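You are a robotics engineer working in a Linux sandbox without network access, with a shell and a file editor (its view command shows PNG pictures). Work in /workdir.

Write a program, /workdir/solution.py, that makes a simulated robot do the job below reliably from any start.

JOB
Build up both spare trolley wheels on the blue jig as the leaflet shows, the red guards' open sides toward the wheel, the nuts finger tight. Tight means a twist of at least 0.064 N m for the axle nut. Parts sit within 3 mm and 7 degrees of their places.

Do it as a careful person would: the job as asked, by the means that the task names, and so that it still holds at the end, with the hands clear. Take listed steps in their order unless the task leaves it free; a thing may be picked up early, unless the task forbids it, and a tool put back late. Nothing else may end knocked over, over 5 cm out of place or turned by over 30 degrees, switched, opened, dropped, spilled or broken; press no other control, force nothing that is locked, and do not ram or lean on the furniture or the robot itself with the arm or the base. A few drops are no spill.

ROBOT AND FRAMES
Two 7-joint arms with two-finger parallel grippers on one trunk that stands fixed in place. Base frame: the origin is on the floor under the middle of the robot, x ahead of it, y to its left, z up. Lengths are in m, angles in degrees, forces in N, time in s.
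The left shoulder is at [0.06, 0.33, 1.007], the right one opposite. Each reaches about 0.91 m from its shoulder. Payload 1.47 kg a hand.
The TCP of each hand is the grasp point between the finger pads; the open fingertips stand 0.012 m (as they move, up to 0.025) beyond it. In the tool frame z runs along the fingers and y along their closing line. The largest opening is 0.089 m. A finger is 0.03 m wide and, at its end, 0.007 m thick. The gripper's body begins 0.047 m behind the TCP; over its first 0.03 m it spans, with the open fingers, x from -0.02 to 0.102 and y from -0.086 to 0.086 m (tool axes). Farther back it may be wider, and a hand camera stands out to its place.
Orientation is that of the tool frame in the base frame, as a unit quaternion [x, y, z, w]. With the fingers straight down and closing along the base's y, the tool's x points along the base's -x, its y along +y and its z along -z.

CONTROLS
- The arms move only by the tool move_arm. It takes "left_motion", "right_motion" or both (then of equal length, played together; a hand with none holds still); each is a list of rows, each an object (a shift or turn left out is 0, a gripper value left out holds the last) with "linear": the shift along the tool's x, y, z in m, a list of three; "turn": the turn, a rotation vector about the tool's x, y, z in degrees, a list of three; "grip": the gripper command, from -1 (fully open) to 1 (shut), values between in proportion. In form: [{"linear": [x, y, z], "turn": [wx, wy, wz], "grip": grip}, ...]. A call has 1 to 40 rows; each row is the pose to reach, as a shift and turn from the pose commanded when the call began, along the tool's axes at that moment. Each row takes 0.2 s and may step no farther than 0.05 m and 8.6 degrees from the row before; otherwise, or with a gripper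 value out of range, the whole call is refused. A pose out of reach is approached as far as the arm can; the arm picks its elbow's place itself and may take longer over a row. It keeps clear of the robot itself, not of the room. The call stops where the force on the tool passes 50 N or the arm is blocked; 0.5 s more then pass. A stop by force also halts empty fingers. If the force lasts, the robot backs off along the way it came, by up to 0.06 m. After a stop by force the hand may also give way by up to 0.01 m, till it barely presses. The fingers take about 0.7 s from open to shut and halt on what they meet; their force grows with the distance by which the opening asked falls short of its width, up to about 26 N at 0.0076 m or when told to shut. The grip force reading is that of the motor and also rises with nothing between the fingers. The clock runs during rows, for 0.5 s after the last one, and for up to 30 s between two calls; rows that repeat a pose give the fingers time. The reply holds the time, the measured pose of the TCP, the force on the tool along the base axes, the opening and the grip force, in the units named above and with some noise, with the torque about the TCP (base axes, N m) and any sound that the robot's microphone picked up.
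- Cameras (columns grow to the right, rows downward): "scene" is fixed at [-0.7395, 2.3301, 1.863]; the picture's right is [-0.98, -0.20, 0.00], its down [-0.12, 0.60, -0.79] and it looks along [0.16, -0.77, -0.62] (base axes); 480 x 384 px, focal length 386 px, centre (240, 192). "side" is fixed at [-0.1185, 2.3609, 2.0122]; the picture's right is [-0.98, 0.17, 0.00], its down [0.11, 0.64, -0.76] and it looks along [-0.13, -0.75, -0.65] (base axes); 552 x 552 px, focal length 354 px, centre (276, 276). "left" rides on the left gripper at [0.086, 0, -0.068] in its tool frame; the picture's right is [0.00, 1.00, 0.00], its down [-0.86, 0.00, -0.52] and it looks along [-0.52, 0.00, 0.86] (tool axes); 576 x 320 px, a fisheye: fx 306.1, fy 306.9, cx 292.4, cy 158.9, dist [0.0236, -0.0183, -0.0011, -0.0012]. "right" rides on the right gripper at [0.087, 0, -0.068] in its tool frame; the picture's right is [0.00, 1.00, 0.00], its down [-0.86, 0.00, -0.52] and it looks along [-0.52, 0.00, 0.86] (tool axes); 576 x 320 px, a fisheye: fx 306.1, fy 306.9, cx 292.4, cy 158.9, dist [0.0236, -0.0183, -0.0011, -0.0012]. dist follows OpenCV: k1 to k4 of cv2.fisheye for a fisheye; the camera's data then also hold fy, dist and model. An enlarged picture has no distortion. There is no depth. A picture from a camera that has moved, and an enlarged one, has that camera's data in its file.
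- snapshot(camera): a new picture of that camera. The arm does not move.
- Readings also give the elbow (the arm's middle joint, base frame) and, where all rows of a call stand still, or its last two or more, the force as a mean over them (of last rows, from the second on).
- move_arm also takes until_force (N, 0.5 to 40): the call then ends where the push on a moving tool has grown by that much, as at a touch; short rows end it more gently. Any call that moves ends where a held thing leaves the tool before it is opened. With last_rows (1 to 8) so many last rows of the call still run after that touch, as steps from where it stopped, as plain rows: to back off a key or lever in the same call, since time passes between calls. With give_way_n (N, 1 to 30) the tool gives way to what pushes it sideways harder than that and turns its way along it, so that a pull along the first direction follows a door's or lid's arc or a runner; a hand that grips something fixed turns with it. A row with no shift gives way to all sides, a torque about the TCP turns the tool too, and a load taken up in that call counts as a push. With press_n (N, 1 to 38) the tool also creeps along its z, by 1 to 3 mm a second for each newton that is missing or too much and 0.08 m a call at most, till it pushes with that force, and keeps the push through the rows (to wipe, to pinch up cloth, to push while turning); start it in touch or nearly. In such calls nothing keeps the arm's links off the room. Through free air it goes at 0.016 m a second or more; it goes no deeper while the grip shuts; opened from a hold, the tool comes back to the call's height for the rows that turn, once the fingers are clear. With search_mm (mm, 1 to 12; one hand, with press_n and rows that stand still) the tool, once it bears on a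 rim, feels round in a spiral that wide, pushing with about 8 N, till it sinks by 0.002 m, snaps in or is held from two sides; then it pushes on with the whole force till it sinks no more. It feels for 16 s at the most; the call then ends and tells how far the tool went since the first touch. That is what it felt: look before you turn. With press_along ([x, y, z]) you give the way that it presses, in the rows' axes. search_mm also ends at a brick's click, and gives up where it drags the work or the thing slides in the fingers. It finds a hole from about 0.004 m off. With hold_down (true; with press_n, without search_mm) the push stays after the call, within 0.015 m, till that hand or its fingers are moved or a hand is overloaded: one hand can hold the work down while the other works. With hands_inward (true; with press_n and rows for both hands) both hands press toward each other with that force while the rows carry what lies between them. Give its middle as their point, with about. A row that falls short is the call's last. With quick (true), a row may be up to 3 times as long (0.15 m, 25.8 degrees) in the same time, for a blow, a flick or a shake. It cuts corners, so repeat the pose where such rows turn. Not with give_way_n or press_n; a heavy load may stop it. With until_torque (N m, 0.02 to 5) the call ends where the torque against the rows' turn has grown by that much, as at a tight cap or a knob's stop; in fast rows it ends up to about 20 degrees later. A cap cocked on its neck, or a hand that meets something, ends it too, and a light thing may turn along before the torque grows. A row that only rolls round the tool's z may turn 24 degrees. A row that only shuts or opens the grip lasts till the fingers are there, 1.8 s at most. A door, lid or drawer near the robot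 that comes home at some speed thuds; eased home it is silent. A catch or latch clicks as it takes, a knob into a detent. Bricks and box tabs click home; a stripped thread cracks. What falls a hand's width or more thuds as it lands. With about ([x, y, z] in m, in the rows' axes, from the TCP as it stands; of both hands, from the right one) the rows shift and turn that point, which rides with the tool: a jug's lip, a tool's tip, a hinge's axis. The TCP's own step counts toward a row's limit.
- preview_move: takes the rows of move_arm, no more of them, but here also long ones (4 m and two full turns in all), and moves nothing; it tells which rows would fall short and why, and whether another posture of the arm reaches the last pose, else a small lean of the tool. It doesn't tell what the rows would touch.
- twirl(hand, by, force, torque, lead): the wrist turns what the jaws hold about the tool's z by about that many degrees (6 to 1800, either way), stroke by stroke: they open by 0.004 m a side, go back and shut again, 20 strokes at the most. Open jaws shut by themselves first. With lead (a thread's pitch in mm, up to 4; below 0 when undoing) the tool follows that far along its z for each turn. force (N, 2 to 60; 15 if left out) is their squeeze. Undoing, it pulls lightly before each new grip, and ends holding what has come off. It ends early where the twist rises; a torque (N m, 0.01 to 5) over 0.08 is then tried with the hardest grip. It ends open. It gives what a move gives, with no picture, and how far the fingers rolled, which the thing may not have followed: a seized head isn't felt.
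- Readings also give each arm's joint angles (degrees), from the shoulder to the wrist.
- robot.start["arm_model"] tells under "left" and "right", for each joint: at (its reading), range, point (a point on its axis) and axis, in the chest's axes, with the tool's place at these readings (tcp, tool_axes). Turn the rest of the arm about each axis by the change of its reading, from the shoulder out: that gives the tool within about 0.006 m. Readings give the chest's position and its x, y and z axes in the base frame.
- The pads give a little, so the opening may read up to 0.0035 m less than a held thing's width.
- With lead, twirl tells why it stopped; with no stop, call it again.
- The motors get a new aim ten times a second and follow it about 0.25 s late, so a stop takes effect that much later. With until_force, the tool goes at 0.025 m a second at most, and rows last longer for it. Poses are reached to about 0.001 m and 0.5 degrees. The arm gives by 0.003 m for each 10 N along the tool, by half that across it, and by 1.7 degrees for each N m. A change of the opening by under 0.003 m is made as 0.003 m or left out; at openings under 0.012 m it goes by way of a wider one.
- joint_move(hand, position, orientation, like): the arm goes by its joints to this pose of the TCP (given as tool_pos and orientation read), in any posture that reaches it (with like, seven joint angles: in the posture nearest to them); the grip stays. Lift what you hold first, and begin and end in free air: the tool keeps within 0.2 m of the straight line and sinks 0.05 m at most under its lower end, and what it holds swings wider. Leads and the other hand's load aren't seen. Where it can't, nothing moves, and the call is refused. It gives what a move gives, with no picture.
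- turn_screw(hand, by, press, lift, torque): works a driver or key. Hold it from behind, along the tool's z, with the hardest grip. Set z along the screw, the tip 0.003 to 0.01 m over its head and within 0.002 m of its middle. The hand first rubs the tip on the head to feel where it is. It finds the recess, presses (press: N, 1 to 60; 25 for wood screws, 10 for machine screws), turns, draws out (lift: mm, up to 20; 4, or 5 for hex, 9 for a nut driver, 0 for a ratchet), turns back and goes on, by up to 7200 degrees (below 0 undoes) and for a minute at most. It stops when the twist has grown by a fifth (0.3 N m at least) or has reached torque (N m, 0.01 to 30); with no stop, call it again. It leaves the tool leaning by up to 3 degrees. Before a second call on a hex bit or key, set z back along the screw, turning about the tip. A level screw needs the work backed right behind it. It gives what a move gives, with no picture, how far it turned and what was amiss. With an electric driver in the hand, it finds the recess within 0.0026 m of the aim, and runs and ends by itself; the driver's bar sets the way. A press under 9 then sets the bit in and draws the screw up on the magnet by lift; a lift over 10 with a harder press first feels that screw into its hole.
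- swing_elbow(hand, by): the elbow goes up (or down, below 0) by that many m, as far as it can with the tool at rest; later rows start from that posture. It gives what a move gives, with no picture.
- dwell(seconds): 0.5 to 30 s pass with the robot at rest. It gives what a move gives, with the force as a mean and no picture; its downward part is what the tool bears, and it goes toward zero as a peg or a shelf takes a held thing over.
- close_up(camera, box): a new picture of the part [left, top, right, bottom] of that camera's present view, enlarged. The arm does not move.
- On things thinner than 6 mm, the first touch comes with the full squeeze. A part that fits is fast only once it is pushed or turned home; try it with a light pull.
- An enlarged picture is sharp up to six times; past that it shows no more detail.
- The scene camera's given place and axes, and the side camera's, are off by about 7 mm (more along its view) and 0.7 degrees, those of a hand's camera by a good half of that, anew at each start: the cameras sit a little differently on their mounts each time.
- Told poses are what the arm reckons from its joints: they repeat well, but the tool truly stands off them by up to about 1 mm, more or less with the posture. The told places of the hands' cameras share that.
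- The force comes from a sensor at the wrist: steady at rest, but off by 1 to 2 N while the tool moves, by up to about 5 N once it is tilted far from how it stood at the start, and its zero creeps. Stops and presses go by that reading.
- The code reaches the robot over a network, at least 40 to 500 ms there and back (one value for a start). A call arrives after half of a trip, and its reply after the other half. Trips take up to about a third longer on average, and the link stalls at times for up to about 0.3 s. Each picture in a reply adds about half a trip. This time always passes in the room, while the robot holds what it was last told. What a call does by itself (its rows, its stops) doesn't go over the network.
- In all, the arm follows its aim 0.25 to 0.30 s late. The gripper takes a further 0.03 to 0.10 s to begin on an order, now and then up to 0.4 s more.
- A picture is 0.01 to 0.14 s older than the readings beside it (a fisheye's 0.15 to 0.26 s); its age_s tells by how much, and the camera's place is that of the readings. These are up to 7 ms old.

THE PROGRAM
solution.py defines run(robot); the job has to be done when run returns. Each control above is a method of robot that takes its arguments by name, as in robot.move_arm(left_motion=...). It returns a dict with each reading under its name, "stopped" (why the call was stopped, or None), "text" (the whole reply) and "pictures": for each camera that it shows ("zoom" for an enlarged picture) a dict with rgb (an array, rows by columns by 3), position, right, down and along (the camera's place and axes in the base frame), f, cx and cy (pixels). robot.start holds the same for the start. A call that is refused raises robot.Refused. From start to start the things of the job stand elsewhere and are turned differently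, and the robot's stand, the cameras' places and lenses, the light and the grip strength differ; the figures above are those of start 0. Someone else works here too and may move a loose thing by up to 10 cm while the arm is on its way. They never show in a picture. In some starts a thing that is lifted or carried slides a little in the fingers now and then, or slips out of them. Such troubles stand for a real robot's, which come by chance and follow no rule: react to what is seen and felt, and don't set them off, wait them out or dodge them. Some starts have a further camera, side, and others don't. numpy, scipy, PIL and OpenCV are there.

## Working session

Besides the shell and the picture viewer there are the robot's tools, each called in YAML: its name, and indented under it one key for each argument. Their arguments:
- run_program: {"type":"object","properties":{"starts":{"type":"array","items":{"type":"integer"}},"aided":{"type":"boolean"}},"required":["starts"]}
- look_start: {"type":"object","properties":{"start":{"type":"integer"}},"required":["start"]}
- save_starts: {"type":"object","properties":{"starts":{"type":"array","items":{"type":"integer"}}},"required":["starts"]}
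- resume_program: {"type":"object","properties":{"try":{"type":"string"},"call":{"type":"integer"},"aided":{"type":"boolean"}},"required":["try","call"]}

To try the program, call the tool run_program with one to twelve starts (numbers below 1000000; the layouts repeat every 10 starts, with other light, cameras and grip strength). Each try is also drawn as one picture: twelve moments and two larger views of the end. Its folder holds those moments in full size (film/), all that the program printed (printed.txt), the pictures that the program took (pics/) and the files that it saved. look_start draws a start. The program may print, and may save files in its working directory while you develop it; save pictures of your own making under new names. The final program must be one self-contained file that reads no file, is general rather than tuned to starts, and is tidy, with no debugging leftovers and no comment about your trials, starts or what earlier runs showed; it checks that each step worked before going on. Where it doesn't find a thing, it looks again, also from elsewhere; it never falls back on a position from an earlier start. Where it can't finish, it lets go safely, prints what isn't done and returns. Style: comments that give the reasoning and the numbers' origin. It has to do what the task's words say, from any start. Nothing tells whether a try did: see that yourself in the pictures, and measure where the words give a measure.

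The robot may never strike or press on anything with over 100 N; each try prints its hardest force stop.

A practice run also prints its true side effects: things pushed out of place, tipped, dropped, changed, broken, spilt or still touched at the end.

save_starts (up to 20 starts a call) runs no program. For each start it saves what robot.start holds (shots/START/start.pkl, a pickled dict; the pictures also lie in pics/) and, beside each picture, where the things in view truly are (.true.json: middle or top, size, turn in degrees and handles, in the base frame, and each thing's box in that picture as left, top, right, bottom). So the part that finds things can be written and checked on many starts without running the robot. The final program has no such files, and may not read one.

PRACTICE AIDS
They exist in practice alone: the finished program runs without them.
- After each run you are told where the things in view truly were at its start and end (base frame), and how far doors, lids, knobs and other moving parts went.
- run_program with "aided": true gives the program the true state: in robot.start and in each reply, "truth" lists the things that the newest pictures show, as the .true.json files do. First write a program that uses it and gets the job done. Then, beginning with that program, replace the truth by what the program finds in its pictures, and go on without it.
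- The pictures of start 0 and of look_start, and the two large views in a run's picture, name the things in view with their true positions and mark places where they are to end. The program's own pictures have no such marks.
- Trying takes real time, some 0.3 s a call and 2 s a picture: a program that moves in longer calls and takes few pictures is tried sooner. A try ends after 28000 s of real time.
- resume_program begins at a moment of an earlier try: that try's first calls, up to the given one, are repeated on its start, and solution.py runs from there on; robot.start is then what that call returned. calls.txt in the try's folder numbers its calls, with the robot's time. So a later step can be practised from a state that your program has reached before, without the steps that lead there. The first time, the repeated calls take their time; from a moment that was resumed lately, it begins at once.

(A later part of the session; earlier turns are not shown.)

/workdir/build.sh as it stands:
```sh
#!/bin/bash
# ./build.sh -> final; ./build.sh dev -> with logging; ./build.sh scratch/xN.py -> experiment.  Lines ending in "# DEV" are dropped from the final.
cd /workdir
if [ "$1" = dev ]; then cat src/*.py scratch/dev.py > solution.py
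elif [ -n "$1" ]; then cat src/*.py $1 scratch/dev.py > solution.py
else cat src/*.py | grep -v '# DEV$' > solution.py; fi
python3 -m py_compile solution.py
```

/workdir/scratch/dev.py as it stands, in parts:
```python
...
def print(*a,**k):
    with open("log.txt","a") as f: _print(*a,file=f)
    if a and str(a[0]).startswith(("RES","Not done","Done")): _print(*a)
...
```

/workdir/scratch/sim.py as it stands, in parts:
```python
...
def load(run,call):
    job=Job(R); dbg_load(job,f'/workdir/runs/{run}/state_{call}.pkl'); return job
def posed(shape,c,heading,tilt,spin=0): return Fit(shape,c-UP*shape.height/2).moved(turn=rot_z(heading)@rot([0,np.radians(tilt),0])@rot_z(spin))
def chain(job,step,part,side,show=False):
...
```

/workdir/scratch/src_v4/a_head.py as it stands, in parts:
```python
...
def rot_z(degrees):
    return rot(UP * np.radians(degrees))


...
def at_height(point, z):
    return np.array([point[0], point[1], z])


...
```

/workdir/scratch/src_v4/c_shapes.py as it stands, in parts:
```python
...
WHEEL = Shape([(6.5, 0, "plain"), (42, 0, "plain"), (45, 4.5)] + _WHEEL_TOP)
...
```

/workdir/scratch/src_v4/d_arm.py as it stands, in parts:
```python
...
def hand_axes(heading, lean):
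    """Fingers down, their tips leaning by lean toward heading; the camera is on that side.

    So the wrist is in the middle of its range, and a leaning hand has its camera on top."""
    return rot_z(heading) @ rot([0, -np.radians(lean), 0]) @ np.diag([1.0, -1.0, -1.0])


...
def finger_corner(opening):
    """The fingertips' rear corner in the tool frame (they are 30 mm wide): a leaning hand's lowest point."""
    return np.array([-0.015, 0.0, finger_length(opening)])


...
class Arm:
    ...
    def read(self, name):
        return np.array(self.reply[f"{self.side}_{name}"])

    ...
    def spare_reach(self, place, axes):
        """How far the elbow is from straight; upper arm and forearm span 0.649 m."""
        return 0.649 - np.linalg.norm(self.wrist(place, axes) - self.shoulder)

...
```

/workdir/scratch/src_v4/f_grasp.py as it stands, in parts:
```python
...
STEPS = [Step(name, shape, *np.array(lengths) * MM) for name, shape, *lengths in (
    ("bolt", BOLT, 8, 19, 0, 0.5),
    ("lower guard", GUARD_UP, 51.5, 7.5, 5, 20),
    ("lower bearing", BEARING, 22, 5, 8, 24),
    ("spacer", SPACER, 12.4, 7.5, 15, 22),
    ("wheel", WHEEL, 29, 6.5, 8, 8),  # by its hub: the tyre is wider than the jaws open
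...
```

```bash
cd /workdir; cat src/b_view.py
```

```text
# ---------------------------------------------------------------- pictures

MAP_BORDER = 260  # pixels: the farthest that an outline is shifted over a picture
SURE, LIKELY = 0.45, 0.35  # a part that is there shows 50 to 95 % of its edges; clutter bears out some 30 %


class View:
    """A picture with its camera's place and axes (columns: right, down, along)."""

    def __init__(self, picture, place, axes, blind=(), blue=0.0):
        self.rgb = picture["rgb"]
        self.focal = np.array([picture["f"], picture.get("fy", picture["f"])])
        self.centre = np.array([picture["cx"], picture["cy"]])
        self.dist = picture.get("dist")
        self.place, self.axes = place, axes
        self.blind = blind  # boxes (centre, axes, half sizes) that hide things: the fingers
        self.blue = blue  # how blue this camera shows the bench

    def _bend(self, angle):
        return 1 + sum(k * angle ** (2 * i + 2) for i, k in enumerate(self.dist))

    def project(self, points):
        q = (np.asarray(points) - self.place) @ self.axes
        if self.dist is None:
            return q[..., :2] / np.maximum(q[..., 2:], 1e-6) * self.focal + self.centre
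        off_axis = np.maximum(np.hypot(q[..., 0], q[..., 1]), 1e-12)
        angle = np.minimum(np.arctan2(off_axis, q[..., 2]), 1.4)
        return q[..., :2] * (angle * self._bend(angle) / off_axis)[..., None] * self.focal + self.centre

    def rays(self, pixels):
        m = (np.asarray(pixels, float) - self.centre) / self.focal
        depth = np.ones(m.shape[:-1])
        if self.dist is not None:
            bent = angle = np.maximum(np.linalg.norm(m, axis=-1), 1e-9)
            for _ in range(8):
                angle = bent / self._bend(angle)
            depth = bent / np.tan(angle)
        return unit(np.concatenate([m, depth[..., None]], -1)) @ self.axes.T

    def on_level(self, pixels, z):
        d = self.rays(pixels)
        return self.place + d * ((z - self.place[2]) / d[..., 2:])

    def shows(self, points, margin=3):
        """Which points lie in the picture and are not behind a finger."""
        uv = self.project(points)
        seen = ((uv > margin) & (uv < np.array(self.rgb.shape[1::-1]) - 1 - margin)).all(-1)
        for centre, axes, half in self.blind:
            eye, d = (self.place - centre) @ axes, (points - self.place) @ axes
            d = np.where(abs(d) < 1e-9, 1e-9, d)
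            a, b = (-half - eye) / d, (half - eye) / d
            enter, leave = np.minimum(a, b).max(-1), np.maximum(a, b).min(-1)
            seen &= ~((enter < leave) & (enter < 1) & (leave > 0))
        return seen

    def scale_at(self, point):
        """Pixels to the metre."""
        return self.focal[0] / np.linalg.norm(point - self.place)

    def shrunk(self, point, scale):
        """The same view with no more than this scale at point: coarse guesses match coarse pictures."""
        size = np.array(self.rgb.shape[1::-1])
        small = np.rint(size * min(1.0, scale / self.scale_at(point))).astype(int)
        (f, fy), (cx, cy) = self.focal * small / size, (self.centre + 0.5) * small / size - 0.5
        rgb = cv2.resize(self.rgb, small.tolist(), interpolation=cv2.INTER_AREA)
        return View(dict(rgb=rgb, f=f, fy=fy, cx=cx, cy=cy), self.place, self.axes, self.blind)

    def blue_over_red(self):
        tone = np.log(cv2.GaussianBlur(self.rgb, (0, 0), 1.2) + np.float32(8))
        return tone[..., 2] - tone[..., 0]

    def hue(self, points):
        """How much bluer than the bench these points look, whatever their shade: steel reads -0.2 to -0.4,
        the wooden boards -0.8, the guards' red -1 and brass less still."""
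        return pick_pixels(self.blue_over_red, self.project(points))[..., 0] - self.blue

    def blurred_slopes(self, blur):
        """Colour gradients along columns and rows, in units of the picture's grain.

        The square root evens out the contrast of dark and bright parts."""
        tone = cv2.GaussianBlur(np.sqrt(self.rgb.astype(np.float32) + 4), (0, 0), blur)
        du, dv = (cv2.Sobel(tone, -1, a, 1 - a) / 8 for a in (1, 0))
        grain = np.median(np.sqrt((du ** 2 + dv ** 2).sum(-1))) + 0.003
        return du / grain, dv / grain

    def slopes(self):
        return self.blurred_slopes(1.0)

    def edge_maps(self):
        """For each of 12 directions, how clearly an edge crosses it at each pixel (0 to 1)."""
        du, dv = self.blurred_slopes(1.5)
        uu, uv, vv = (du * du).sum(-1), (du * dv).sum(-1), (dv * dv).sum(-1)
        power = uu + vv + 1e-9
        weight = np.sqrt(power) / (np.sqrt(power) + 4.0)
        shares = [(uu * np.cos(a) ** 2 + uv * np.sin(2 * a) + vv * np.sin(a) ** 2) / power
                  for a in np.arange(12) * np.pi / 12]
        return [np.pad((weight * share ** 3).astype(np.float32), MAP_BORDER) for share in shares]


def pick_pixels(image, uv):
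    """Interpolated picture values at an array of pixel places."""
    flat = uv.reshape(-1, 2)
    planes = np.moveaxis(np.atleast_3d(image), -1, 0)
    values = [ndimage.map_coordinates(p, flat.T[::-1], order=1, mode="nearest") for p in planes]
    return np.stack(values, -1).reshape(uv.shape[:-1] + (-1,))


# ---------------------------------------------------------------- edge models

def hex_radius(x, y):
    """Half the width across flats of the hexagon through (x, y); its flats face the x axis."""
    return np.maximum(abs(x), abs(x) * 0.5 + abs(y) * np.sqrt(0.75))


class Shape:
    """A part as its edges, in mm about its own z axis, from its foot.

    Each body is a closed outline of (radius, height) corners.  A third entry "hex" makes that
    corner a hexagon of this half width across flats; "plain" marks a corner that shows no edge."""

    def __init__(self, *bodies, hues=(-0.55, -0.11)):
        self.hues = hues  # steel and grey plastic, unless told otherwise
        self.bodies = [[(c[0] * MM, c[1] * MM, c[2] if len(c) > 2 else "round") for c in b] for b in bodies]
        self.radius = max(c[0] for b in self.bodies for c in b)
        self.height = max(c[1] for b in self.bodies for c in b)
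        self.size = max(2 * self.radius, self.height)
        self.six_sided = any(c[2] == "hex" for b in self.bodies for c in b)
        across = np.linspace(-1, 1, 14) * self.radius
        box = grid(across, across, np.linspace(0.04, 0.96, 9) * self.height)
        self.filling = box[self.contains(box)]
        self.hull = np.array([rot_z(angle) @ [self.radius, 0, z] for z in (0, self.height) for angle in range(0, 360, 15)])
        cut = grid([0], np.linspace(0, 1.2 * self.radius, 120), np.linspace(0, 0.999 * self.height, 120)).reshape(120, 120, 3)
        self.profile = cut[:, 0, 1], np.where(self.contains(cut), cut[..., 2], -1).max(1)  # its top by the radius

    def contains(self, p):
        radii = {False: np.hypot(p[..., 0], p[..., 1]), True: hex_radius(p[..., 0], p[..., 1])}
        z, solid = p[..., 2], False
        for body in self.bodies:
            odd = np.zeros(z.shape, bool)  # crossings of the outline on the way outward
            for (r0, z0, k0), (r1, z1, k1) in zip(body, body[1:] + body[:1]):
                if z0 != z1:
                    wall = r0 + (z - z0) * (r1 - r0) / (z1 - z0)
                    odd ^= ((z0 > z) != (z1 > z)) & (radii[k0 == k1 == "hex"] < wall)
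            solid = solid | odd
        return solid

    def edges(self, eye, pitch):
        """Points and directions, every pitch or so, of the edges in sight from eye."""
        runs = []

        def line(a, b):
            n = int(np.linalg.norm(b - a) / pitch) + 1
            runs.append((a + (b - a) * ((np.arange(n) + 0.5) / n)[:, None], np.tile(unit(b - a), (n, 1))))

        def around(r, z, angle):
            return np.stack([r * np.cos(angle), r * np.sin(angle), np.full_like(angle, z)], -1)

        corners = np.radians(np.arange(30.0, 391.0, 60.0))
        for body in self.bodies:
            for (r, z, kind), (r1, z1, kind1) in zip(body, body[1:] + body[:1]):
                if kind == "hex":
                    ring = around(r / np.sqrt(0.75), z, corners)
                    for a, b in zip(ring, ring[1:]):
                        line(a, b)
                        if kind1 == "hex" and z1 != z:
                            line(a, at_height(a, z1))
                elif kind == "round" and r > 0:
                    angle = np.linspace(0, 2 * np.pi, int(2 * np.pi * r / pitch) + 6, endpoint=False)
                    runs.append((around(r, z, angle), around(1.0, 0.0, angle + np.pi / 2)))
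                if "hex" not in (kind, kind1) and r == r1 > 0 and z1 > z and np.hypot(*eye[:2]) > r:
                    grazing = np.arctan2(eye[1], eye[0]) + np.arccos(r / np.hypot(*eye[:2])) * np.array([-1, 1])
                    for a in around(r, z, grazing):
                        line(a, at_height(a, z1))
        points, tangents = (np.concatenate(x) for x in zip(*runs))
        steps = np.geomspace(0.2 * MM, 2 * self.radius + self.height, 40)
        hidden = self.contains(points[:, None] + unit(eye - points)[:, None] * steps[:, None]).any(1)
        return points[~hidden], tangents[~hidden]


def outline(view, shape, place, axes, gap=5.0):
    """The shape's edges that the view shows, gap pixels apart: own points and picture normals."""
    points, tangents = shape.edges((view.place - place) @ axes, gap / view.scale_at(place))
    keep = view.shows(points @ axes.T + place)
    points, tangents = points[keep], tangents[keep]
    along = unit(view.project((points + 1e-5 * tangents) @ axes.T + place) - view.project(points @ axes.T + place))
    return points, along[:, ::-1] * [1, -1]


def shares(normals):
    """Weights that sum to one and give each direction of edge the same say: two long lines alone, as
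    along a board, don't make a bolt."""
    weights = 1 / (((normals @ normals.T) ** 8).mean(1) + 0.1)
    return weights / weights.sum()


def score_map(view, guess, reach):
    """How well the outline of a guess lies on edges when it is shifted by whole pixels, up to reach (m)."""
    points, normals = outline(view, guess.shape, guess.place, guess.axes)
    span, maps = min(int(reach * view.scale_at(guess.place)) + 2, MAP_BORDER), view.edge_maps
    score = np.zeros((2 * span + 1, 2 * span + 1), np.float32)
    uv = np.rint(view.project(guess.carry(points))).astype(int) + MAP_BORDER - span
    ways = np.rint(np.arctan2(normals[:, 1], normals[:, 0]) / np.pi * len(maps)).astype(int) % len(maps)
    for (u, v), way, share in zip(uv, ways, shares(normals).tolist() if len(uv) else ()):
        score += share * maps[way][v:v + len(score), u:u + len(score)]
    return score * min(len(uv) / 24, 1)


def slide_over(view, guess, reach):
    """Shift a guess sideways by up to reach (m); the best score and the guess moved there."""
    score = score_map(view, guess, reach)
    shift = np.array(np.unravel_index(score.argmax(), score.shape))[::-1] - len(score) // 2
    return score.max(), guess.moved(view.on_level(view.project(guess.middle) + shift, guess.middle[2]) - guess.middle)


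def nearest_edges(view, uv, normals, span):
    """The picture's edge within span pixels along each normal: its offset and clearness (0 to 1)."""
    t = np.arange(-span - 0.5, span + 0.51, 0.5)
    du, dv = (pick_pixels(g, uv[:, None] + normals[:, None] * t[:, None]) for g in view.slopes)
    nu, nv = normals[:, None, :1], normals[:, None, 1:]
    across, along = np.linalg.norm(du * nu + dv * nv, axis=-1), np.linalg.norm(dv * nu - du * nv, axis=-1)
    mid = across[:, 1:-1]
    peak = (mid >= across[:, :-2]) & (mid > across[:, 2:]) & (along[:, 1:-1] < 0.5 * mid)
    clear = peak * mid ** 2 / (mid ** 2 + 4.0 ** 2)
    rows, k = np.arange(len(uv)), (clear * np.exp(-(t[1:-1] / span) ** 2)).argmax(1)
    a, b, c = (across[rows, k + i] for i in range(3))
    return t[k + 1] + 0.25 * np.clip((a - c) / np.minimum(a - 2 * b + c, -1e-9), -2, 2), clear[rows, k]


class Fit:
    """Where a shape is: its foot and its axes, and the share and number of its edge points that were seen."""

    def __init__(self, shape, place, axes=np.eye(3), support=0.0, evidence=0.0):
        self.shape, self.place, self.axes, self.support, self.evidence = shape, place, axes, support, evidence

    @property
    def yaw(self):
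        return float(np.degrees(np.arctan2(self.axes[1, 0], self.axes[0, 0])))

    @property
    def tilt(self):
        return float(np.degrees(np.arccos(np.clip(self.axes[2, 2], -1, 1))))

    @property
    def middle(self):
        return self.place + self.axes[:, 2] * self.shape.height / 2

    @property
    def top(self):
        return self.place + self.axes[:, 2] * self.shape.height

    def carry(self, points):
        """Points given in the shape's own frame, in the base frame."""
        return points @ self.axes.T + self.place

    def contains(self, points):
        return self.shape.contains((points - self.place) @ self.axes)

    @property
    def hull(self):
        return self.carry(self.shape.hull)

    def roof(self, points, margin):
        """The height of its top under each point; with a margin, or tilted, it counts as a larger cylinder."""
        off = apart(points, self.middle)
        if margin or self.tilt > 3:
            return np.where(off < apart(self.hull, self.middle).max() + margin, self.hull[:, 2].max(), 0)
        return self.place[2] + np.interp(off, *self.shape.profile)

    def has_its_colour(self, view):
        """Polished steel mirrors the bench at its sides, so a fifth of the part's outline has to do."""
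        hue, (least, most) = view.hue(self.carry(self.shape.filling)), self.shape.hues
        return np.mean((least < hue) & (hue < most)) > 0.2

    def moved(self, shift=0.0, turn=np.eye(3)):
        """The same shifted, and turned about its middle."""
        return self.out_of(self.middle - turn @ self.middle + shift, turn)

    def out_of(self, place, axes):
        """From the frame with this place and axes to the base frame."""
        return Fit(self.shape, place + axes @ self.place, axes @ self.axes, self.support, self.evidence)

    def into(self, place, axes):
        return self.out_of(-axes.T @ place, axes.T)


def refine(views, guess, slack, start=None):
    """Draw a shape's edges onto those of the pictures, beginning at the place start.

    The result is held to the guess within the slack: sideways and in height (m), and in tilt (degrees)."""
    shape, tilt = guess.shape, np.radians(slack[2])
    slack = np.array([slack[0], slack[0], slack[1], tilt, tilt, float(shape.six_sided)]) + 1e-9
    x = np.r_[np.zeros(3) if start is None else start - guess.place, np.zeros(3)]

    def pose(x):
        return guess.place + x[:3], guess.axes @ rot(x[3:])

    def pixels(view, points, x):
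        place, axes = pose(x)
        return view.project(points @ axes.T + place)

    for span in (4, 3, 2, 2):
        slopes, offsets, clears, says = [], [], [], []
        for view in views:
            points, normals = outline(view, shape, *pose(x), gap=3.0)
            if len(points):
                uv = pixels(view, points, x)
                offset, clear = nearest_edges(view, uv, normals, span)
                slopes.append(np.stack([((pixels(view, points, x + d) - uv) * normals).sum(1) / 1e-6
                                        for d in np.eye(6) * 1e-6], 1))
                offsets.append(offset)
                clears.append(clear)
                says.append(shares(normals) * len(points))
        if sum(map(len, offsets)) < 12:
            return Fit(shape, guess.place, guess.axes)
        slope, offset, clear = np.concatenate(slopes), np.concatenate(offsets), np.concatenate(clears)
        miss = np.zeros_like(offset)
        for _ in range(6):
            # Errors of neighbouring points go together, so all of them count as some 30 of half a pixel.
            weight = clear / (1 + (miss / (0.3 * span)) ** 2) ** 2 * 120 / len(offset)
            step = np.linalg.solve((slope.T * weight) @ slope + np.diag(slack ** -2.0),
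                                   slope.T @ (weight * offset) - x / slack ** 2)
            miss = offset - slope @ step
        x, borne_out = x + step, clear * (abs(miss) < 1.0)
    return Fit(shape, *pose(x), float(np.mean(borne_out * np.concatenate(says))), borne_out.sum())


def locate(view, guesses, reach, slack):
    """Find a shape in one picture within reach (m) of one of these guesses; the three likeliest are refined."""
    trials = sorted((slide_over(view, guess, reach) + (guess,) for guess in guesses), key=lambda trial: -trial[0])
    fits = [refine([view], guess, slack, slide_over(view, shifted, min(reach, 2 * MM))[1].place)
            for score, shifted, guess in trials[:3] if score > 0.2]
    return max(fits, key=lambda fit: fit.support, default=Fit(guesses[0].shape, guesses[0].place, guesses[0].axes))


def crossing(views, points):
    """Where two views' lines of sight, each through its point, cross; and by how much they miss each other."""
    rays = [unit(point - view.place) for point, view in zip(points, views)]
    lengths = np.linalg.lstsq(np.transpose([rays[0], -rays[1]]), views[1].place - views[0].place, rcond=None)[0]
    first, second = (view.place + ray * length for view, ray, length in zip(views, rays, lengths))
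    return (first + second) / 2, np.linalg.norm(first - second)


def variants(fit, rises=(0,), spins=(0,), along=UP):
    """Guesses round a fit: raised by so many mm (moving in the direction along), and spun by so many degrees."""
    return [fit.moved(along / along[2] * rise * MM, rot(fit.axes[:, 2] * np.radians(spin)))
            for rise in rises for spin in (spins if fit.shape.six_sided else (0,))]


def attitudes(fit, most, step, spins=(0,)):
    """Guesses round a fit: tilted to all sides by up to most degrees, step apart, and spun."""
    tilts = [rot(fit.axes @ rot_z(side)[:, 1] * np.radians(tilt)) for tilt in range(0, most + 1, step)
             for side in np.linspace(0, 360, int(360 * np.sin(np.radians(tilt)) / step) + 1, endpoint=False)]
    return [spun.moved(turn=tilt) for spun in variants(fit, spins=spins) for tilt in tilts]


def match_pair(views, guesses, reach, rise):
    """Shift each guess by up to reach sideways and rise in height till it suits both views; best first.

    Each good place in the first picture is a line of sight, which is followed through the second."""
    matches = []
    for guess in guesses:
        first, second = (score_map(view, guess, reach + rise / 2) for view in views)
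        peaks = np.argwhere((first == cv2.dilate(first, np.ones((7, 7)))) & (first > 0.15))
        peaks = peaks[np.argsort(-first[tuple(peaks.T)])[:8]]
        spots = views[0].on_level(views[0].project(guess.middle) + peaks[:, None, ::-1] - len(first) // 2,
                                  guess.middle[2] + np.linspace(-rise, rise, 33)[:, None])
        u, v = np.rint(views[1].project(spots) - views[1].project(guess.middle)).astype(int).T + len(second) // 2
        scores = first[tuple(peaks.T)] * cv2.dilate(second, np.ones((3, 3)))[v.clip(0, len(second) - 1),
                                                                             u.clip(0, len(second) - 1)]
        matches += [(line.max(), guess, places[line.argmax()]) for line, places in zip(scores.T, spots)]
    return (guess.moved(middle - guess.middle) for _, guess, middle in sorted(matches, key=lambda match: -match[0]))


def settle_pair(views, rough):
    """The exact pose near a rough one.  Its support is that of the single views, which a joint fit
    would understate: the cameras' places disagree by a pixel or two."""
    size, fits = rough.shape.size, []
    small = [view.shrunk(rough.middle, 70 / size) for view in views]
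    large = [view.shrunk(rough.middle, 160 / size) for view in views]
    guesses = attitudes(rough, 18, 6, range(0, 60, 15))
    for guess in itertools.islice(match_pair(small, guesses, 0.002 + size / 15, 0.003 + size / 15), 4):
        fit = refine(large, refine(small, guess, (0.003, 0.005, 8)), (0.002, 0.003, 6))
        fit.support = np.mean([refine([view], fit, (0.0005, 0.0005, 0)).support for view in large])
        fits.append(fit)
    return max(fits, key=lambda fit: fit.support, default=rough)
```

```bash
cd /workdir; cat scratch/dev.py scratch/res.sh scratch/sim.py scratch/ed.py; ls runs/027_start87 | head -30; grep -n "RES\|STEP" runs/027_start87/log.txt | tail -30
```

```text
# ======== development hooks
import pickle as _pk, time as _time
np.set_printoptions(suppress=True,linewidth=200)
_n=[0]
_print=print
def print(*a,**k):
    with open("log.txt","a") as f: _print(*a,file=f)
    if a and str(a[0]).startswith(("RES","Not done","Done")): _print(*a)
NAMES={v:k for k,v in list(globals().items()) if isinstance(v,Shape)}
def dbg(view,items,name,save=True):
    im=view.rgb.copy() if save else None
    for f,col in zip(items,[(0,255,0),(255,0,255),(0,255,255),(255,255,0)]*5):
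        print('   fit',name,NAMES[f.shape],(f.place*1000).round(2),'yaw %.1f tilt %.1f sup %.2f'%(f.yaw,f.tilt,f.support),'d%03d'%(_n[0]+1) if save else '')
        if not save: continue
        p,n=outline(view,f.shape,f.place,f.axes,6)
        for u,w in np.rint(view.project(p@f.axes.T+f.place)).astype(int): im[w:w+2,u:u+2]=col
    if save: _n[0]+=1; cv2.imwrite('d%03d_%s.jpg'%(_n[0],name),im[:,:,::-1])
def dbg_ground(job):
    g=job.ground; im=np.zeros(g.blue.shape+(3,),np.uint8); im[g.top]=(90,90,90); im[g.blue]=(160,90,40); im[g.height==BOARD]=(60,160,200); im[g.jig]=(255,160,0)
    for t in job.loose+job.fixed:
        r,c=g.pixel_of(t.middle); cv2.circle(im,(int(c),int(r)),int(t.shape.radius/PIXEL)+1,(0,0,255) if t in job.loose else (0,255,0),1)
    c=int(g.pixel_of(np.array([0.5,g.wall,0]))[1]); im[:,c]=255
    cv2.imwrite('ground.png',im[::-1,::-1]); print('wall',g.wall,'level',g.level)
class _P(_pk.Pickler):
    def persistent_id(s,o):
        if isinstance(o,Shape): return NAMES.get(o) or next('peg '+NAMES[q] for q in PARTS if peg_for(q) is o)
        if isinstance(o,Step): return 'step %d'%[q.name for q in STEPS].index(o.name)
class _U(_pk.Unpickler):
    def persistent_load(s,n): return peg_for(globals()[n[4:]]) if n.startswith('peg ') else STEPS[int(n[5:])] if n.startswith('step ') else globals()[n]
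    def find_class(s,m,n): return globals()[n] if n in('Fit','Ground') else super().find_class(m,n)
def _flat(x):
    if isinstance(x,Fit): return ('FIT',x.__dict__)
    if isinstance(x,list): return [_flat(y) for y in x]
    if isinstance(x,dict): return {k:_flat(v) for k,v in x.items()}
    return x
def _unflat(x):
    if isinstance(x,tuple) and len(x)==2 and isinstance(x[0],str) and x[0]=='FIT':
        f=Fit(None,None); f.__dict__.update(x[1]); return f
    if isinstance(x,list): return [_unflat(y) for y in x]
    if isinstance(x,dict): return {k:_unflat(v) for k,v in x.items()}
    return x
def dbg_save(job):
    import gzip
    st={k:_flat(v) for k,v in job.__dict__.items() if k not in('robot','left','right','arms','ground','held')}
    st['_ground']={k:(v.astype(np.float32) if k=='off_top' else v) for k,v in job.ground.__dict__.items() if k!='points'}
    st['_arms']={a.side:(a.mount_error,a.at_rest,a.wall,a.blue,a.bias) for a in job.arms}
    with gzip.open('state_%d.pkl'%job.robot.n,'wb',1) as f: _P(f).dump(st)
def dbg_load(job,path):
    import gzip
    st=_U(gzip.open(path)).load(); g=st.pop('_ground'); a=st.pop('_arms'); job.__dict__.update(_unflat(st))
    job.ground=Ground(list(job.sockets.values())); job.ground.__dict__.update(g)
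    for arm in job.arms: arm.mount_error,arm.at_rest,arm.wall,arm.blue,arm.bias=(*a[arm.side],np.zeros(3))[:5]; arm.restart_aim()
    job.sockets={k:next(t for t in job.fixed if t.shape is SOCKET and apart(t.place,v.place)<MM) for k,v in job.sockets.items()}
class _Spy:
    def __init__(s,r):
        s._r=r; s.start=dict(r.start); s.Refused=r.Refused; s.n=0; s.seen=set(); s.t0=_time.time()
        if 'arm_model' not in s.start or 'left' not in s.start.get('pictures',{}):
            print('resumed',list(s.start)[:3])
            s.start.update(r.dwell(seconds=0.5))
            s.start['arm_model']={'left': {'at': [37.66, -6.27, -8.93, 121.41, -1.08, 64.76, -150.75], 'range': [[-175.0, 175.0], [-116.0, 118.0], [-175.0, 175.0], [-3.0, 181.0], [-175.0, 175.0], [-95.0, 178.0], [-175.0, 175.0]], 'point': [[0.06, 0.33, 0.0], [0.06, 0.33, 0.0], [0.0347, 0.3495, 0.2912], [0.0805, 0.3245, 0.2969], [0.3804, 0.1583, 0.2211], [0.3804, 0.1583, 0.2211], [0.4467, 0.1211, 0.1241]], 'axis': [[0.0, 0.0, -1.0], [0.611, 0.7916, 0.0], [0.0864, -0.0667, -0.994], [0.4814, 0.8763, -0.0169], [-0.7894, 0.4419, 0.4261], [0.4885, 0.8726, 0.0], [-0.0003, 0.0001, 1.0]], 'slides': [False, False, False, False, False, False, False], 'tcp': [0.4467, 0.1211, -0.0257], 'tool_axes': [[-1.0, -0.0001, -0.0003], [-0.0001, 1.0, -0.0001], [0.0003, -0.0001, -1.0]]}, 'right': {'at': [50.71, -13.0, -35.66, 119.8, -7.94, 71.03, -161.62], 'range': [[-175.0, 175.0], [-116.0, 118.0], [-175.0, 175.0], [-3.0, 181.0], [-175.0, 175.0], [-95.0, 178.0], [-175.0, 175.0]], 'point': [[0.06, -0.33, 0.0], [0.06, -0.33, 0.0], [0.0183, -0.381, 0.2855], [0.0683, -0.3682, 0.2951], [0.4027, -0.2685, 0.2561], [0.4027, -0.2685, 0.2561], [0.4747, -0.2445, 0.1591]], 'axis': [[0.0, 0.0, 1.0], [-0.774, 0.6332, 0.0], [-0.1425, -0.1741, 0.9744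], [-0.2692, 0.9541, 0.1312], [0.8973, 0.2979, -0.3257], [-0.3149, 0.9491, 0.0006], [-0.0009, 0.0004, -1.0]], 'slides': [False, False, False, False, False, False, False], 'tcp': [0.4746, -0.2445, 0.0093], 'tool_axes': [[-1.0, 0.0004, 0.0009], [0.0004, 1.0, 0.0004], [-0.0009, 0.0004, -1.0]]}}
            s.start['pictures']={h:r.snapshot(camera=h)['pictures'][h] for h in('left','right')}
            s.n=globals().get('RESUME',(0,-3))[1]+3
    def __getattr__(s,k):
        def call(**kw):
            if _time.time()-s.t0>globals().get('LIMIT',7800) or s.n>globals().get('CALLS',950): print('RES OUT OF TIME',s.n); raise SystemExit
            r=getattr(s._r,k)(**kw); s.n+=1
            for t in r.get('truth') or []:
                c=np.array(t['centre']); key=(t['name'],tuple(c.round(3)),round(t.get('tilt',0)))
                if key not in s.seen: s.seen.add(key); print('      truth',key[0],c,'tilt',key[2],'yaw',t.get('yaw'))
            if 't' in r:
                h=kw.get('hand') or ('left' if 'left_motion' in kw else 'right')
                opt={a:b for a,b in kw.items() if not a.endswith('_motion') and a not in('hand','position','orientation','like')}
                extra=[l for l in r['text'].split('\n') if not l.startswith(('t:','left_','right_','chest','right joints','left joints'))]
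                if 'leant' in r['text']: print('RES LEANT',s.n,extra)
                print('#%d t%.0f %s %s %s'%(s.n,r['t'],k,h,opt or ''),r[h+'_tool_pos'],'F',r[h+'_force'],'op',r[h+'_opening'],'g',r[h+'_grasp_force'],'J',np.rint(r[h+'_joint angles']).astype(int),'E%.3f'%r[h+'_elbow'][1],' '.join(extra)[:260])
            return r
        return call
if 'RESUME' in globals():
    Job.prepare=lambda job: dbg_load(job,'/workdir/runs/%s/state_%d.pkl'%RESUME)
_run=run
def run(robot):
    try: _run(_Spy(robot))
    except SystemExit: pass
#!/bin/bash
# scratch/res.sh RUN CALL [extra.py] : build a program that resumes from a saved state
cd /workdir; echo "RESUME=('$1',$2)" > scratch/_res.py; [ -n "$3" ] && cat $3 >> scratch/_res.py; ./build.sh scratch/_res.py
exec(open('/workdir/scratch/lib.py').read())
import builtins,time,io,contextlib
_src=open('/workdir/scratch/dev.py').read(); _src=_src[:_src.index('class _Spy')]; os.chdir('/tmp'); exec(_src); print=builtins.print
class R:
    start=pickle.load(open('/workdir/shots/0/start.pkl','rb')); n=0
def load(run,call):
    job=Job(R); dbg_load(job,f'/workdir/runs/{run}/state_{call}.pkl'); return job
def posed(shape,c,heading,tilt,spin=0): return Fit(shape,c-UP*shape.height/2).moved(turn=rot_z(heading)@rot([0,np.radians(tilt),0])@rot_z(spin))
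def chain(job,step,part,side,show=False):
    out=[]
    for _ in range(4):
        try:
            with contextlib.redirect_stdout(sys.stdout if show else io.StringIO()): g=job.plan(step,part,job.sockets[side])
        except Trouble: return out+['NONE']
        if g.onto_jig: return out+['jig']
        part=Fit(step.shape,g.goal,g.goal_axes@g.axes.T@part.axes); out.append('lie' if part.tilt>LYING else 'stand')
    return out+['LOOP']
def sub(path, a, b):
    path='/workdir/src/'+path if '/' not in path else path
    s=open(path).read(); assert s.count(a)==1,(path,s.count(a),a); open(path,'w').write(s.replace(a,b))
def between(path, a, b, new):
    """replace from the start of a up to (not including) b"""
    path='/workdir/src/'+path if '/' not in path else path
    s=open(path).read(); assert s.count(a)==1,(path,s.count(a),a); i=s.index(a); j=s.index(b,i+1) if b else len(s); open(path,'w').write(s[:i]+new+s[j:])
calls.txt
d001_cal.jpg
d002_cal.jpg
d003_cal.jpg
d004_cal.jpg
d005_cal.jpg
d006_cal.jpg
d007_cal.jpg
d008_cal.jpg
d009_cal.jpg
d010_cal.jpg
d011_cal.jpg
d012_cal.jpg
d013_cal.jpg
d014_cal.jpg
d015_first.jpg
d016_second.jpg
d017_axis.jpg
d018_held.jpg
d019_seat.jpg
d020_seat.jpg
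d021_seat.jpg
d022_seat.jpg
d023_tile.jpg
d024_hunt.jpg
d025_tile.jpg
d026_hunt.jpg
d027_first.jpg
d028_second.jpg
d029_axis.jpg
137:STEP bolt right
157:STEP bolt right
177:STEP bolt right
211:STEP lower guard left
265:STEP lower guard right
304:STEP lower bearing left
344:STEP lower bearing right
386:STEP spacer left
424:STEP spacer right
463:STEP wheel left
502:STEP wheel right
512:RES trouble wheel right it is not as it was seen 330
514:STEP wheel right
523:RES trouble wheel right there is no way to take it 339
525:STEP wheel right
534:RES trouble wheel right there is no way to take it 348
536:STEP wheel right
545:RES trouble wheel right there is no way to take it 357
547:STEP wheel right
556:RES trouble wheel right there is no way to take it 366
558:STEP wheel right
567:RES trouble wheel right there is no way to take it 375
569:STEP wheel right
578:RES trouble wheel right there is no way to take it 384
580:STEP wheel right
589:RES trouble wheel right there is no way to take it 393
591:STEP wheel right
600:RES trouble wheel right there is no way to take it 402
602:STEP wheel right
611:RES trouble wheel right there is no way to take it 411
```

```bash
cd /workdir; sed -n 500,526p runs/027_start87/log.txt | cut -c1-260; grep -h "truth.*wheel" runs/02[67]_start*/log.txt | awk '{print $2,$3,$4,$5,$6,$7}' | sort | uniq -c | sort -k4 | awk '$0 !~ /0\.68/' | head -70; ls runs/027_start87/state*
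```

```text
   fit seat WHEEL [685.36 -19.35 768.11] yaw 30.7 tilt 0.4 sup 0.78 d090
   seat WHEEL [0.48 0.47 0.8 ] 0.05 [0.71, 0.78]
STEP wheel right
   plan left turn -2 lean 38 awk 38; end turn 0 lean 38 jig [-23.3   0.   38.7]
#325 t823 move_arm right  [0.5601, -0.3298, 1.0205] F [0.1, 0.6, -0.1] op 0.0888 g 0.1 J [ 18   5 -19 103   2  73  -1] E-0.324 
#326 t824 joint_move right  [0.5603, -0.3294, 1.0201] F [0.0, 0.7, -0.1] op 0.0888 g 0.0 J [ 18   5 -19 103   2  73  -1] E-0.323 
#327 t828 move_arm left  [0.8636, 0.2221, 0.8315] F [0.7, 0.8, 0.0] op 0.0384 g 0.1 J [ -2  59  13  67 -21  18   9] E0.326 
   fit first WHEEL [902.95 214.53 740.23] yaw 0.0 tilt 0.0 sup 0.77 d091
      truth spare wheel [0.957 0.25  0.752] tilt 0 yaw -105.0
#329 t833 move_arm left  [0.8969, 0.2153, 0.8035] F [0.6, 0.8, -0.2] op 0.0384 g 0.0 J [  1  73  14  46 -19  24   5] E0.312 
      truth spare wheel [0.962 0.253 0.752] tilt 0 yaw -105.0
   fit second WHEEL [903.24 214.47 736.23] yaw 0.0 tilt 0.0 sup 0.00 d092
RES trouble wheel right it is not as it was seen 330
#331 t835 move_arm left  [0.8973, 0.215, 0.9001] F [1.2, 0.7, -0.1] op 0.0384 g 0.0 J [  1  64  15  47 -17  33   4] E0.313 
STEP wheel right
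#332 t837 move_arm left  [0.7909, 0.2855, 0.8599] F [0.5, 0.7, -0.2] op 0.0888 g 0.2 J [  9  41 -10 100 -26  -9  31] E0.304 
#334 t839 move_arm left  [0.7911, 0.1452, 0.8604] F [0.8, 0.9, -0.3] op 0.0888 g 0.2 J [ 33  46 -24  94 -17  -2  40] E0.215 
   fit tile WHEEL [961.14 254.1  740.81] yaw -0.0 tilt 0.3 sup 0.71 d093
   fit tile WHEEL [956.28 256.92 747.15] yaw 0.0 tilt 3.1 sup 0.35 d093
   fit tile WHEEL [942.62 257.03 766.89] yaw 0.0 tilt 1.3 sup 0.22 d093
#336 t852 move_arm left  [0.8122, 0.1851, 0.8605] F [0.7, 0.9, -0.2] op 0.0888 g 0.1 J [ 38  54 -37  95 -13 -19  44] E0.194 
#338 t854 move_arm left  [0.8122, 0.3249, 0.8599] F [0.8, 0.8, -0.2] op 0.0888 g 0.1 J [ 17  50 -28  97 -29 -27  44] E0.281 
   fit hunt WHEEL [961.84 253.85 740.11] yaw -0.0 tilt 0.1 sup 0.67 d094
RES trouble wheel right there is no way to take it 339
#340 t860 move_arm left  [0.8124, 0.3248, 0.8995] F [0.8, 0.8, -0.3] op 0.0888 g 0.1 J [ 14  44 -25  98 -34 -23  44] E0.293 
STEP wheel right
#341 t862 move_arm left  [0.8122, 0.3242, 0.8599] F [0.8, 0.7, -0.1] op 0.0888 g 0.0 J [ 16  50 -28  97 -28 -28  43] E0.282 
      1 spare wheel [ 0.544 -0.126 0.76
      1 spare wheel [ 0.544 -0.127 0.774]
      3 spare wheel [ 0.545 -0.077 0.752]
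      1 spare wheel [ 0.545 -0.077 0.766]
      1 spare wheel [ 0.545 -0.078 0.767]
      1 spare wheel [ 0.545 -0.125 0.76
      1 spare wheel [ 0.545 -0.125 0.774]
      1 spare wheel [ 0.549 -0.124 0.762]
      1 spare wheel [ 0.549 -0.124 0.763]
      1 spare wheel [ 0.55 -0.123 0.762]
      1 spare wheel [ 0.551 -0.123 0.762]
      1 spare wheel [ 0.556 -0.049 0.76
      1 spare wheel [ 0.559 -0.046 0.76
      1 spare wheel [ 0.559 -0.05 0.761]
      1 spare wheel [ 0.559 -0.056 0.76
      1 spare wheel [ 0.559 -0.056 0.761]
      1 spare wheel [ 0.566 -0.119 0.771]
      1 spare wheel [ 0.567 -0.119 0.752]
      1 spare wheel [ 0.567 -0.119 0.766]
      1 spare wheel [ 0.57 -0.111 0.764]
      1 spare wheel [ 0.571 -0.111 0.763]
      1 spare wheel [ 0.575 -0.043 0.76
      1 spare wheel [ 0.576 -0.043 0.76
      2 spare wheel [ 0.576 -0.108 0.76
      1 spare wheel [ 0.576 -0.108 0.774]
      1 spare wheel [ 0.6 -0.108 0.794]
      1 spare wheel [ 0.611 -0.013 0.798]
      1 spare wheel [ 0.611 -0.013 0.799]
      1 spare wheel [ 0.619 -0.213 0.822]
      1 spare wheel [ 0.619 -0.215 0.823]
      1 spare wheel [ 0.62 -0.124 0.823]
      1 spare wheel [ 0.621 -0.124 0.823]
      1 spare wheel [ 0.622 -0.096 0.821]
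      1 spare wheel [ 0.622 -0.096 0.822]
      1 spare wheel [ 0.622 -0.096 0.823]
      1 spare wheel [ 0.622 -0.097 0.822]
      1 spare wheel [ 0.624 -0.05 0.823]
      1 spare wheel [ 0.624 -0.051 0.823]
      1 spare wheel [ 0.625 -0.005 0.823]
      1 spare wheel [ 0.626 -0.003 0.822]
      1 spare wheel [ 0.626 -0.035 0.823]
      1 spare wheel [ 0.626 -0.035 0.824]
      1 spare wheel [ 0.627 -0.004 0.823]
      1 spare wheel [ 0.627 -0.004 0.824]
      1 spare wheel [ 0.627 -0.061 0.808]
      1 spare wheel [ 0.627 -0.061 0.819]
      1 spare wheel [ 0.627 -0.061 0.821]
      1 spare wheel [ 0.627 -0.061 0.823]
      1 spare wheel [ 0.628 -0.034 0.824]
      1 spare wheel [ 0.628 -0.06 0.821]
      1 spare wheel [ 0.628 -0.061 0.793]
      1 spare wheel [ 0.628 -0.061 0.822]
      1 spare wheel [ 0.629 -0.06 0.822]
      1 spare wheel [ 0.629 -0.061 0.823]
      1 spare wheel [ 0.629 -0.062 0.82
      1 spare wheel [ 0.629 -0.062 0.821]
      1 spare wheel [ 0.629 -0.062 0.822]
      1 spare wheel [ 0.629 -0.062 0.823]
      1 spare wheel [ 0.629 -0.063 0.793]
      1 spare wheel [ 0.63 -0.061 0.824]
      1 spare wheel [ 0.63 -0.063 0.823]
      1 spare wheel [ 0.63 -0.108 0.823]
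      1 spare wheel [ 0.632 -0.154 0.823]
      1 spare wheel [ 0.632 -0.154 0.824]
      1 spare wheel [ 0.632 -0.156 0.823]
      1 spare wheel [ 0.632 -0.157 0.823]
      1 spare wheel [ 0.634 -0.156 0.809]
      1 spare wheel [ 0.634 -0.156 0.824]
      1 spare wheel [ 0.815 -0.031 0.766]
      3 spare wheel [ 0.815 -0.032 0.752]
runs/027_start87/state_120.pkl
runs/027_start87/state_177.pkl
runs/027_start87/state_198.pkl
runs/027_start87/state_219.pkl
runs/027_start87/state_240.pkl
runs/027_start87/state_261.pkl
runs/027_start87/state_282.pkl
runs/027_start87/state_303.pkl
runs/027_start87/state_324.pkl
runs/027_start87/state_99.pkl
```

```bash
cd /workdir; for d in runs/026_start61 runs/026_start63 runs/027_start86 runs/027_start87; do echo $d; grep -h "truth.*wheel\|RES trouble\|STEP wheel" $d/log.txt | grep -v "\[ *0\.6[0-9]" | cut -c1-110| head -14; done; python3 - <<'E'
import json,glob,numpy as np
for s in range(10):
    f=glob.glob(f'/workdir/shots/{s}/**/*scene*.true.json',recursive=True)
    if not f: continue
    t=json.load(open(f[0])); t=t if isinstance(t,list) else t.get('things',t)
    print(s,[(np.round(x.get('centre',x.get('middle')),3).tolist()[:2], round(min(np.hypot(x.get('centre',x.get('middle'))[0]-.06,x.get('centre',x.get('middle'))[1]-y) for y in (.33,-.33)),3)) for x in t if x['name'] in('spare wheel','axle bolt')])
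E
```

```text
runs/026_start61
      truth spare wheel [0.815 0.028 0.752] tilt 0 yaw -178.0
      truth spare wheel [0.862 0.208 0.752] tilt 0 yaw 61.0
RES trouble spacer left it is not in its place 250
STEP wheel left
      truth spare wheel [0.815 0.028 0.766] tilt 0 yaw -179.0
STEP wheel right
      truth spare wheel [0.801 0.189 0.752] tilt 0 yaw 61.0
      truth spare wheel [0.787 0.185 0.752] tilt 0 yaw 61.0
RES trouble wheel right it is not as it was seen 315
STEP wheel right
      truth spare wheel [0.786 0.185 0.766] tilt 0 yaw 61.0
RES trouble upper bearing right it slipped out of the fingers 389
RES trouble nut right it slipped out of the fingers 540
runs/026_start63
      truth spare wheel [ 0.817 -0.018  0.752] tilt 0 yaw 46.0
      truth spare wheel [0.883 0.285 0.752] tilt 0 yaw 156.0
STEP wheel left
      truth spare wheel [ 0.817 -0.019  0.766] tilt 0 yaw 46.0
STEP wheel right
      truth spare wheel [0.825 0.277 0.752] tilt 0 yaw 158.0
RES trouble wheel right it is not as it was seen 302
STEP wheel right
      truth spare wheel [0.825 0.278 0.766] tilt 0 yaw 158.0
runs/027_start86
      truth spare wheel [0.821 0.035 0.752] tilt 0 yaw 59.0
      truth spare wheel [0.889 0.195 0.752] tilt 0 yaw 18.0
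STEP wheel left
      truth spare wheel [0.844 0.095 0.752] tilt 0 yaw 59.0
      truth spare wheel [0.846 0.101 0.752] tilt 0 yaw 59.0
RES trouble wheel left it is not as it was seen 278
STEP wheel left
      truth spare wheel [0.846 0.102 0.752] tilt 0 yaw 59.0
      truth spare wheel [0.846 0.102 0.765] tilt 0 yaw 59.0
STEP wheel right
      truth spare wheel [0.889 0.196 0.752] tilt 0 yaw 18.0
      truth spare wheel [0.889 0.196 0.766] tilt 0 yaw 18.0
runs/027_start87
      truth spare wheel [0.566 0.013 0.752] tilt 0 yaw 9.0
      truth spare wheel [0.903 0.214 0.752] tilt 0 yaw -103.0
STEP wheel left
      truth spare wheel [0.566 0.013 0.766] tilt 0 yaw 9.0
STEP wheel right
      truth spare wheel [0.957 0.25  0.752] tilt 0 yaw -105.0
      truth spare wheel [0.962 0.253 0.752] tilt 0 yaw -105.0
RES trouble wheel right it is not as it was seen 330
STEP wheel right
RES trouble wheel right there is no way to take it 339
STEP wheel right
RES trouble wheel right there is no way to take it 348
STEP wheel right
RES trouble wheel right there is no way to take it 357
0 [([0.605, -0.129], np.float64(0.581)), ([0.81, 0.03], np.float64(0.808)), ([0.562, -0.358], np.float64(0.503)), ([0.904, 0.173], np.float64(0.858))]
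1 [([0.526, -0.061], np.float64(0.538)), ([0.815, 0.028], np.float64(0.813)), ([0.808, -0.148], np.float64(0.77)), ([0.862, 0.208], np.float64(0.811))]
2 [([0.572, -0.383], np.float64(0.515)), ([0.831, -0.054], np.float64(0.819)), ([0.699, -0.436], np.float64(0.648)), ([0.915, 0.18], np.float64(0.868))]
3 [([0.565, -0.097], np.float64(0.556)), ([0.817, -0.018], np.float64(0.819)), ([0.564, -0.165], np.float64(0.53)), ([0.883, 0.285], np.float64(0.824))]
4 [([0.769, -0.276], np.float64(0.711)), ([0.82, -0.086], np.float64(0.798)), ([0.82, -0.535], np.float64(0.787)), ([0.868, 0.131], np.float64(0.832))]
5 [([0.558, -0.333], np.float64(0.498)), ([0.545, -0.077], np.float64(0.547)), ([0.552, -0.462], np.float64(0.509)), ([0.815, -0.032], np.float64(0.812))]
6 [([0.531, -0.38], np.float64(0.474)), ([0.821, 0.035], np.float64(0.816)), ([0.867, -0.301], np.float64(0.808)), ([0.889, 0.195], np.float64(0.84))]
8 [([0.567, -0.157], np.float64(0.536)), ([0.874, 0.154], np.float64(0.833)), ([0.553, -0.088], np.float64(0.549)), ([0.908, 0.29], np.float64(0.849))]
9 [([0.593, -0.227], np.float64(0.543)), ([0.849, -0.001], np.float64(0.855)), ([0.703, -0.515], np.float64(0.669)), ([0.896, 0.143], np.float64(0.857))]
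```

```bash
cd /workdir; cat > scratch/t40.py <<'E'
exec(open('/workdir/scratch/sim.py').read())
job=load('027_start87',324)
job.loose=[p for p in job.loose if p.shape is not WHEEL]
arm=job.left
for hd in (-5,-20):
  for d in (0.86,0.87,0.875,0.88,0.885,0.89):
    c=at_height(arm.shoulder+rot_z(hd)@[d,0,0],0.752); t=time.time()
    print(hd,d,chain(job,STEPS[4],posed(WHEEL,c,0,0),'right',True),round(time.time()-t,1))
for lean in (50,54,58,62):
  axes=hand_axes(0,lean)
  print(lean,[round(1000*arm.spare_reach(at_height(arm.shoulder+[d,0,0],z)-axes@finger_corner(0),axes),1) for d in (0.88,0.885,0.89,0.895) for z in (0.756,0.764)])
print(job.ground.points[job.ground.top][:,0].max())
E
python3 scratch/t40.py
```

```text
   plan left turn -0 lean 42 awk 42; end turn -0 lean 42 jig [-24.5   0.   37.9]
-5 0.86 ['jig'] 0.3
   plan left turn -0 lean 48 awk 48; end turn 0 lean 48 jig [-26.    0.   36.6]
-5 0.87 ['jig'] 0.3
   plan left turn -0 lean 50 awk 50; end turn 0 lean 50 jig [-26.4   0.   36.2]
-5 0.875 ['jig'] 0.3
   plan left turn 0 lean 54 awk 54; end turn 0 lean 54 jig [-27.3   0.   35.2]
-5 0.88 ['jig'] 0.3
-5 0.885 ['NONE'] 0.7
-5 0.89 ['NONE'] 1.0
   plan left turn 0 lean 42 awk 42; end turn 0 lean 42 jig [-24.5   0.   37.9]
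-20 0.86 ['jig'] 0.4
   plan left turn 0 lean 48 awk 48; end turn 0 lean 48 jig [-26.    0.   36.6]
-20 0.87 ['jig'] 0.3
   plan left turn 0 lean 50 awk 50; end turn 0 lean 50 jig [-26.4   0.   36.2]
-20 0.875 ['jig'] 0.3
   plan left turn 0 lean 54 awk 54; end turn 0 lean 54 jig [-27.3   0.   35.2]
-20 0.88 ['jig'] 0.3
-20 0.885 ['NONE'] 0.8
-20 0.89 ['NONE'] 0.7
50 [np.float64(4.3), np.float64(5.8), np.float64(-0.6), np.float64(0.9), np.float64(-5.5), np.float64(-4.1), np.float64(-10.4), np.float64(-9.0)]
54 [np.float64(8.8), np.float64(10.5), np.float64(3.9), np.float64(5.6), np.float64(-0.9), np.float64(0.7), np.float64(-5.8), np.float64(-4.2)]
58 [np.float64(11.4), np.float64(13.4), np.float64(6.6), np.float64(8.5), np.float64(1.8), np.float64(3.7), np.float64(-3.1), np.float64(-1.2)]
62 [np.float64(12.1), np.float64(14.3), np.float64(7.3), np.float64(9.5), np.float64(2.5), np.float64(4.7), np.float64(-2.3), np.float64(-0.1)]
1.012
```

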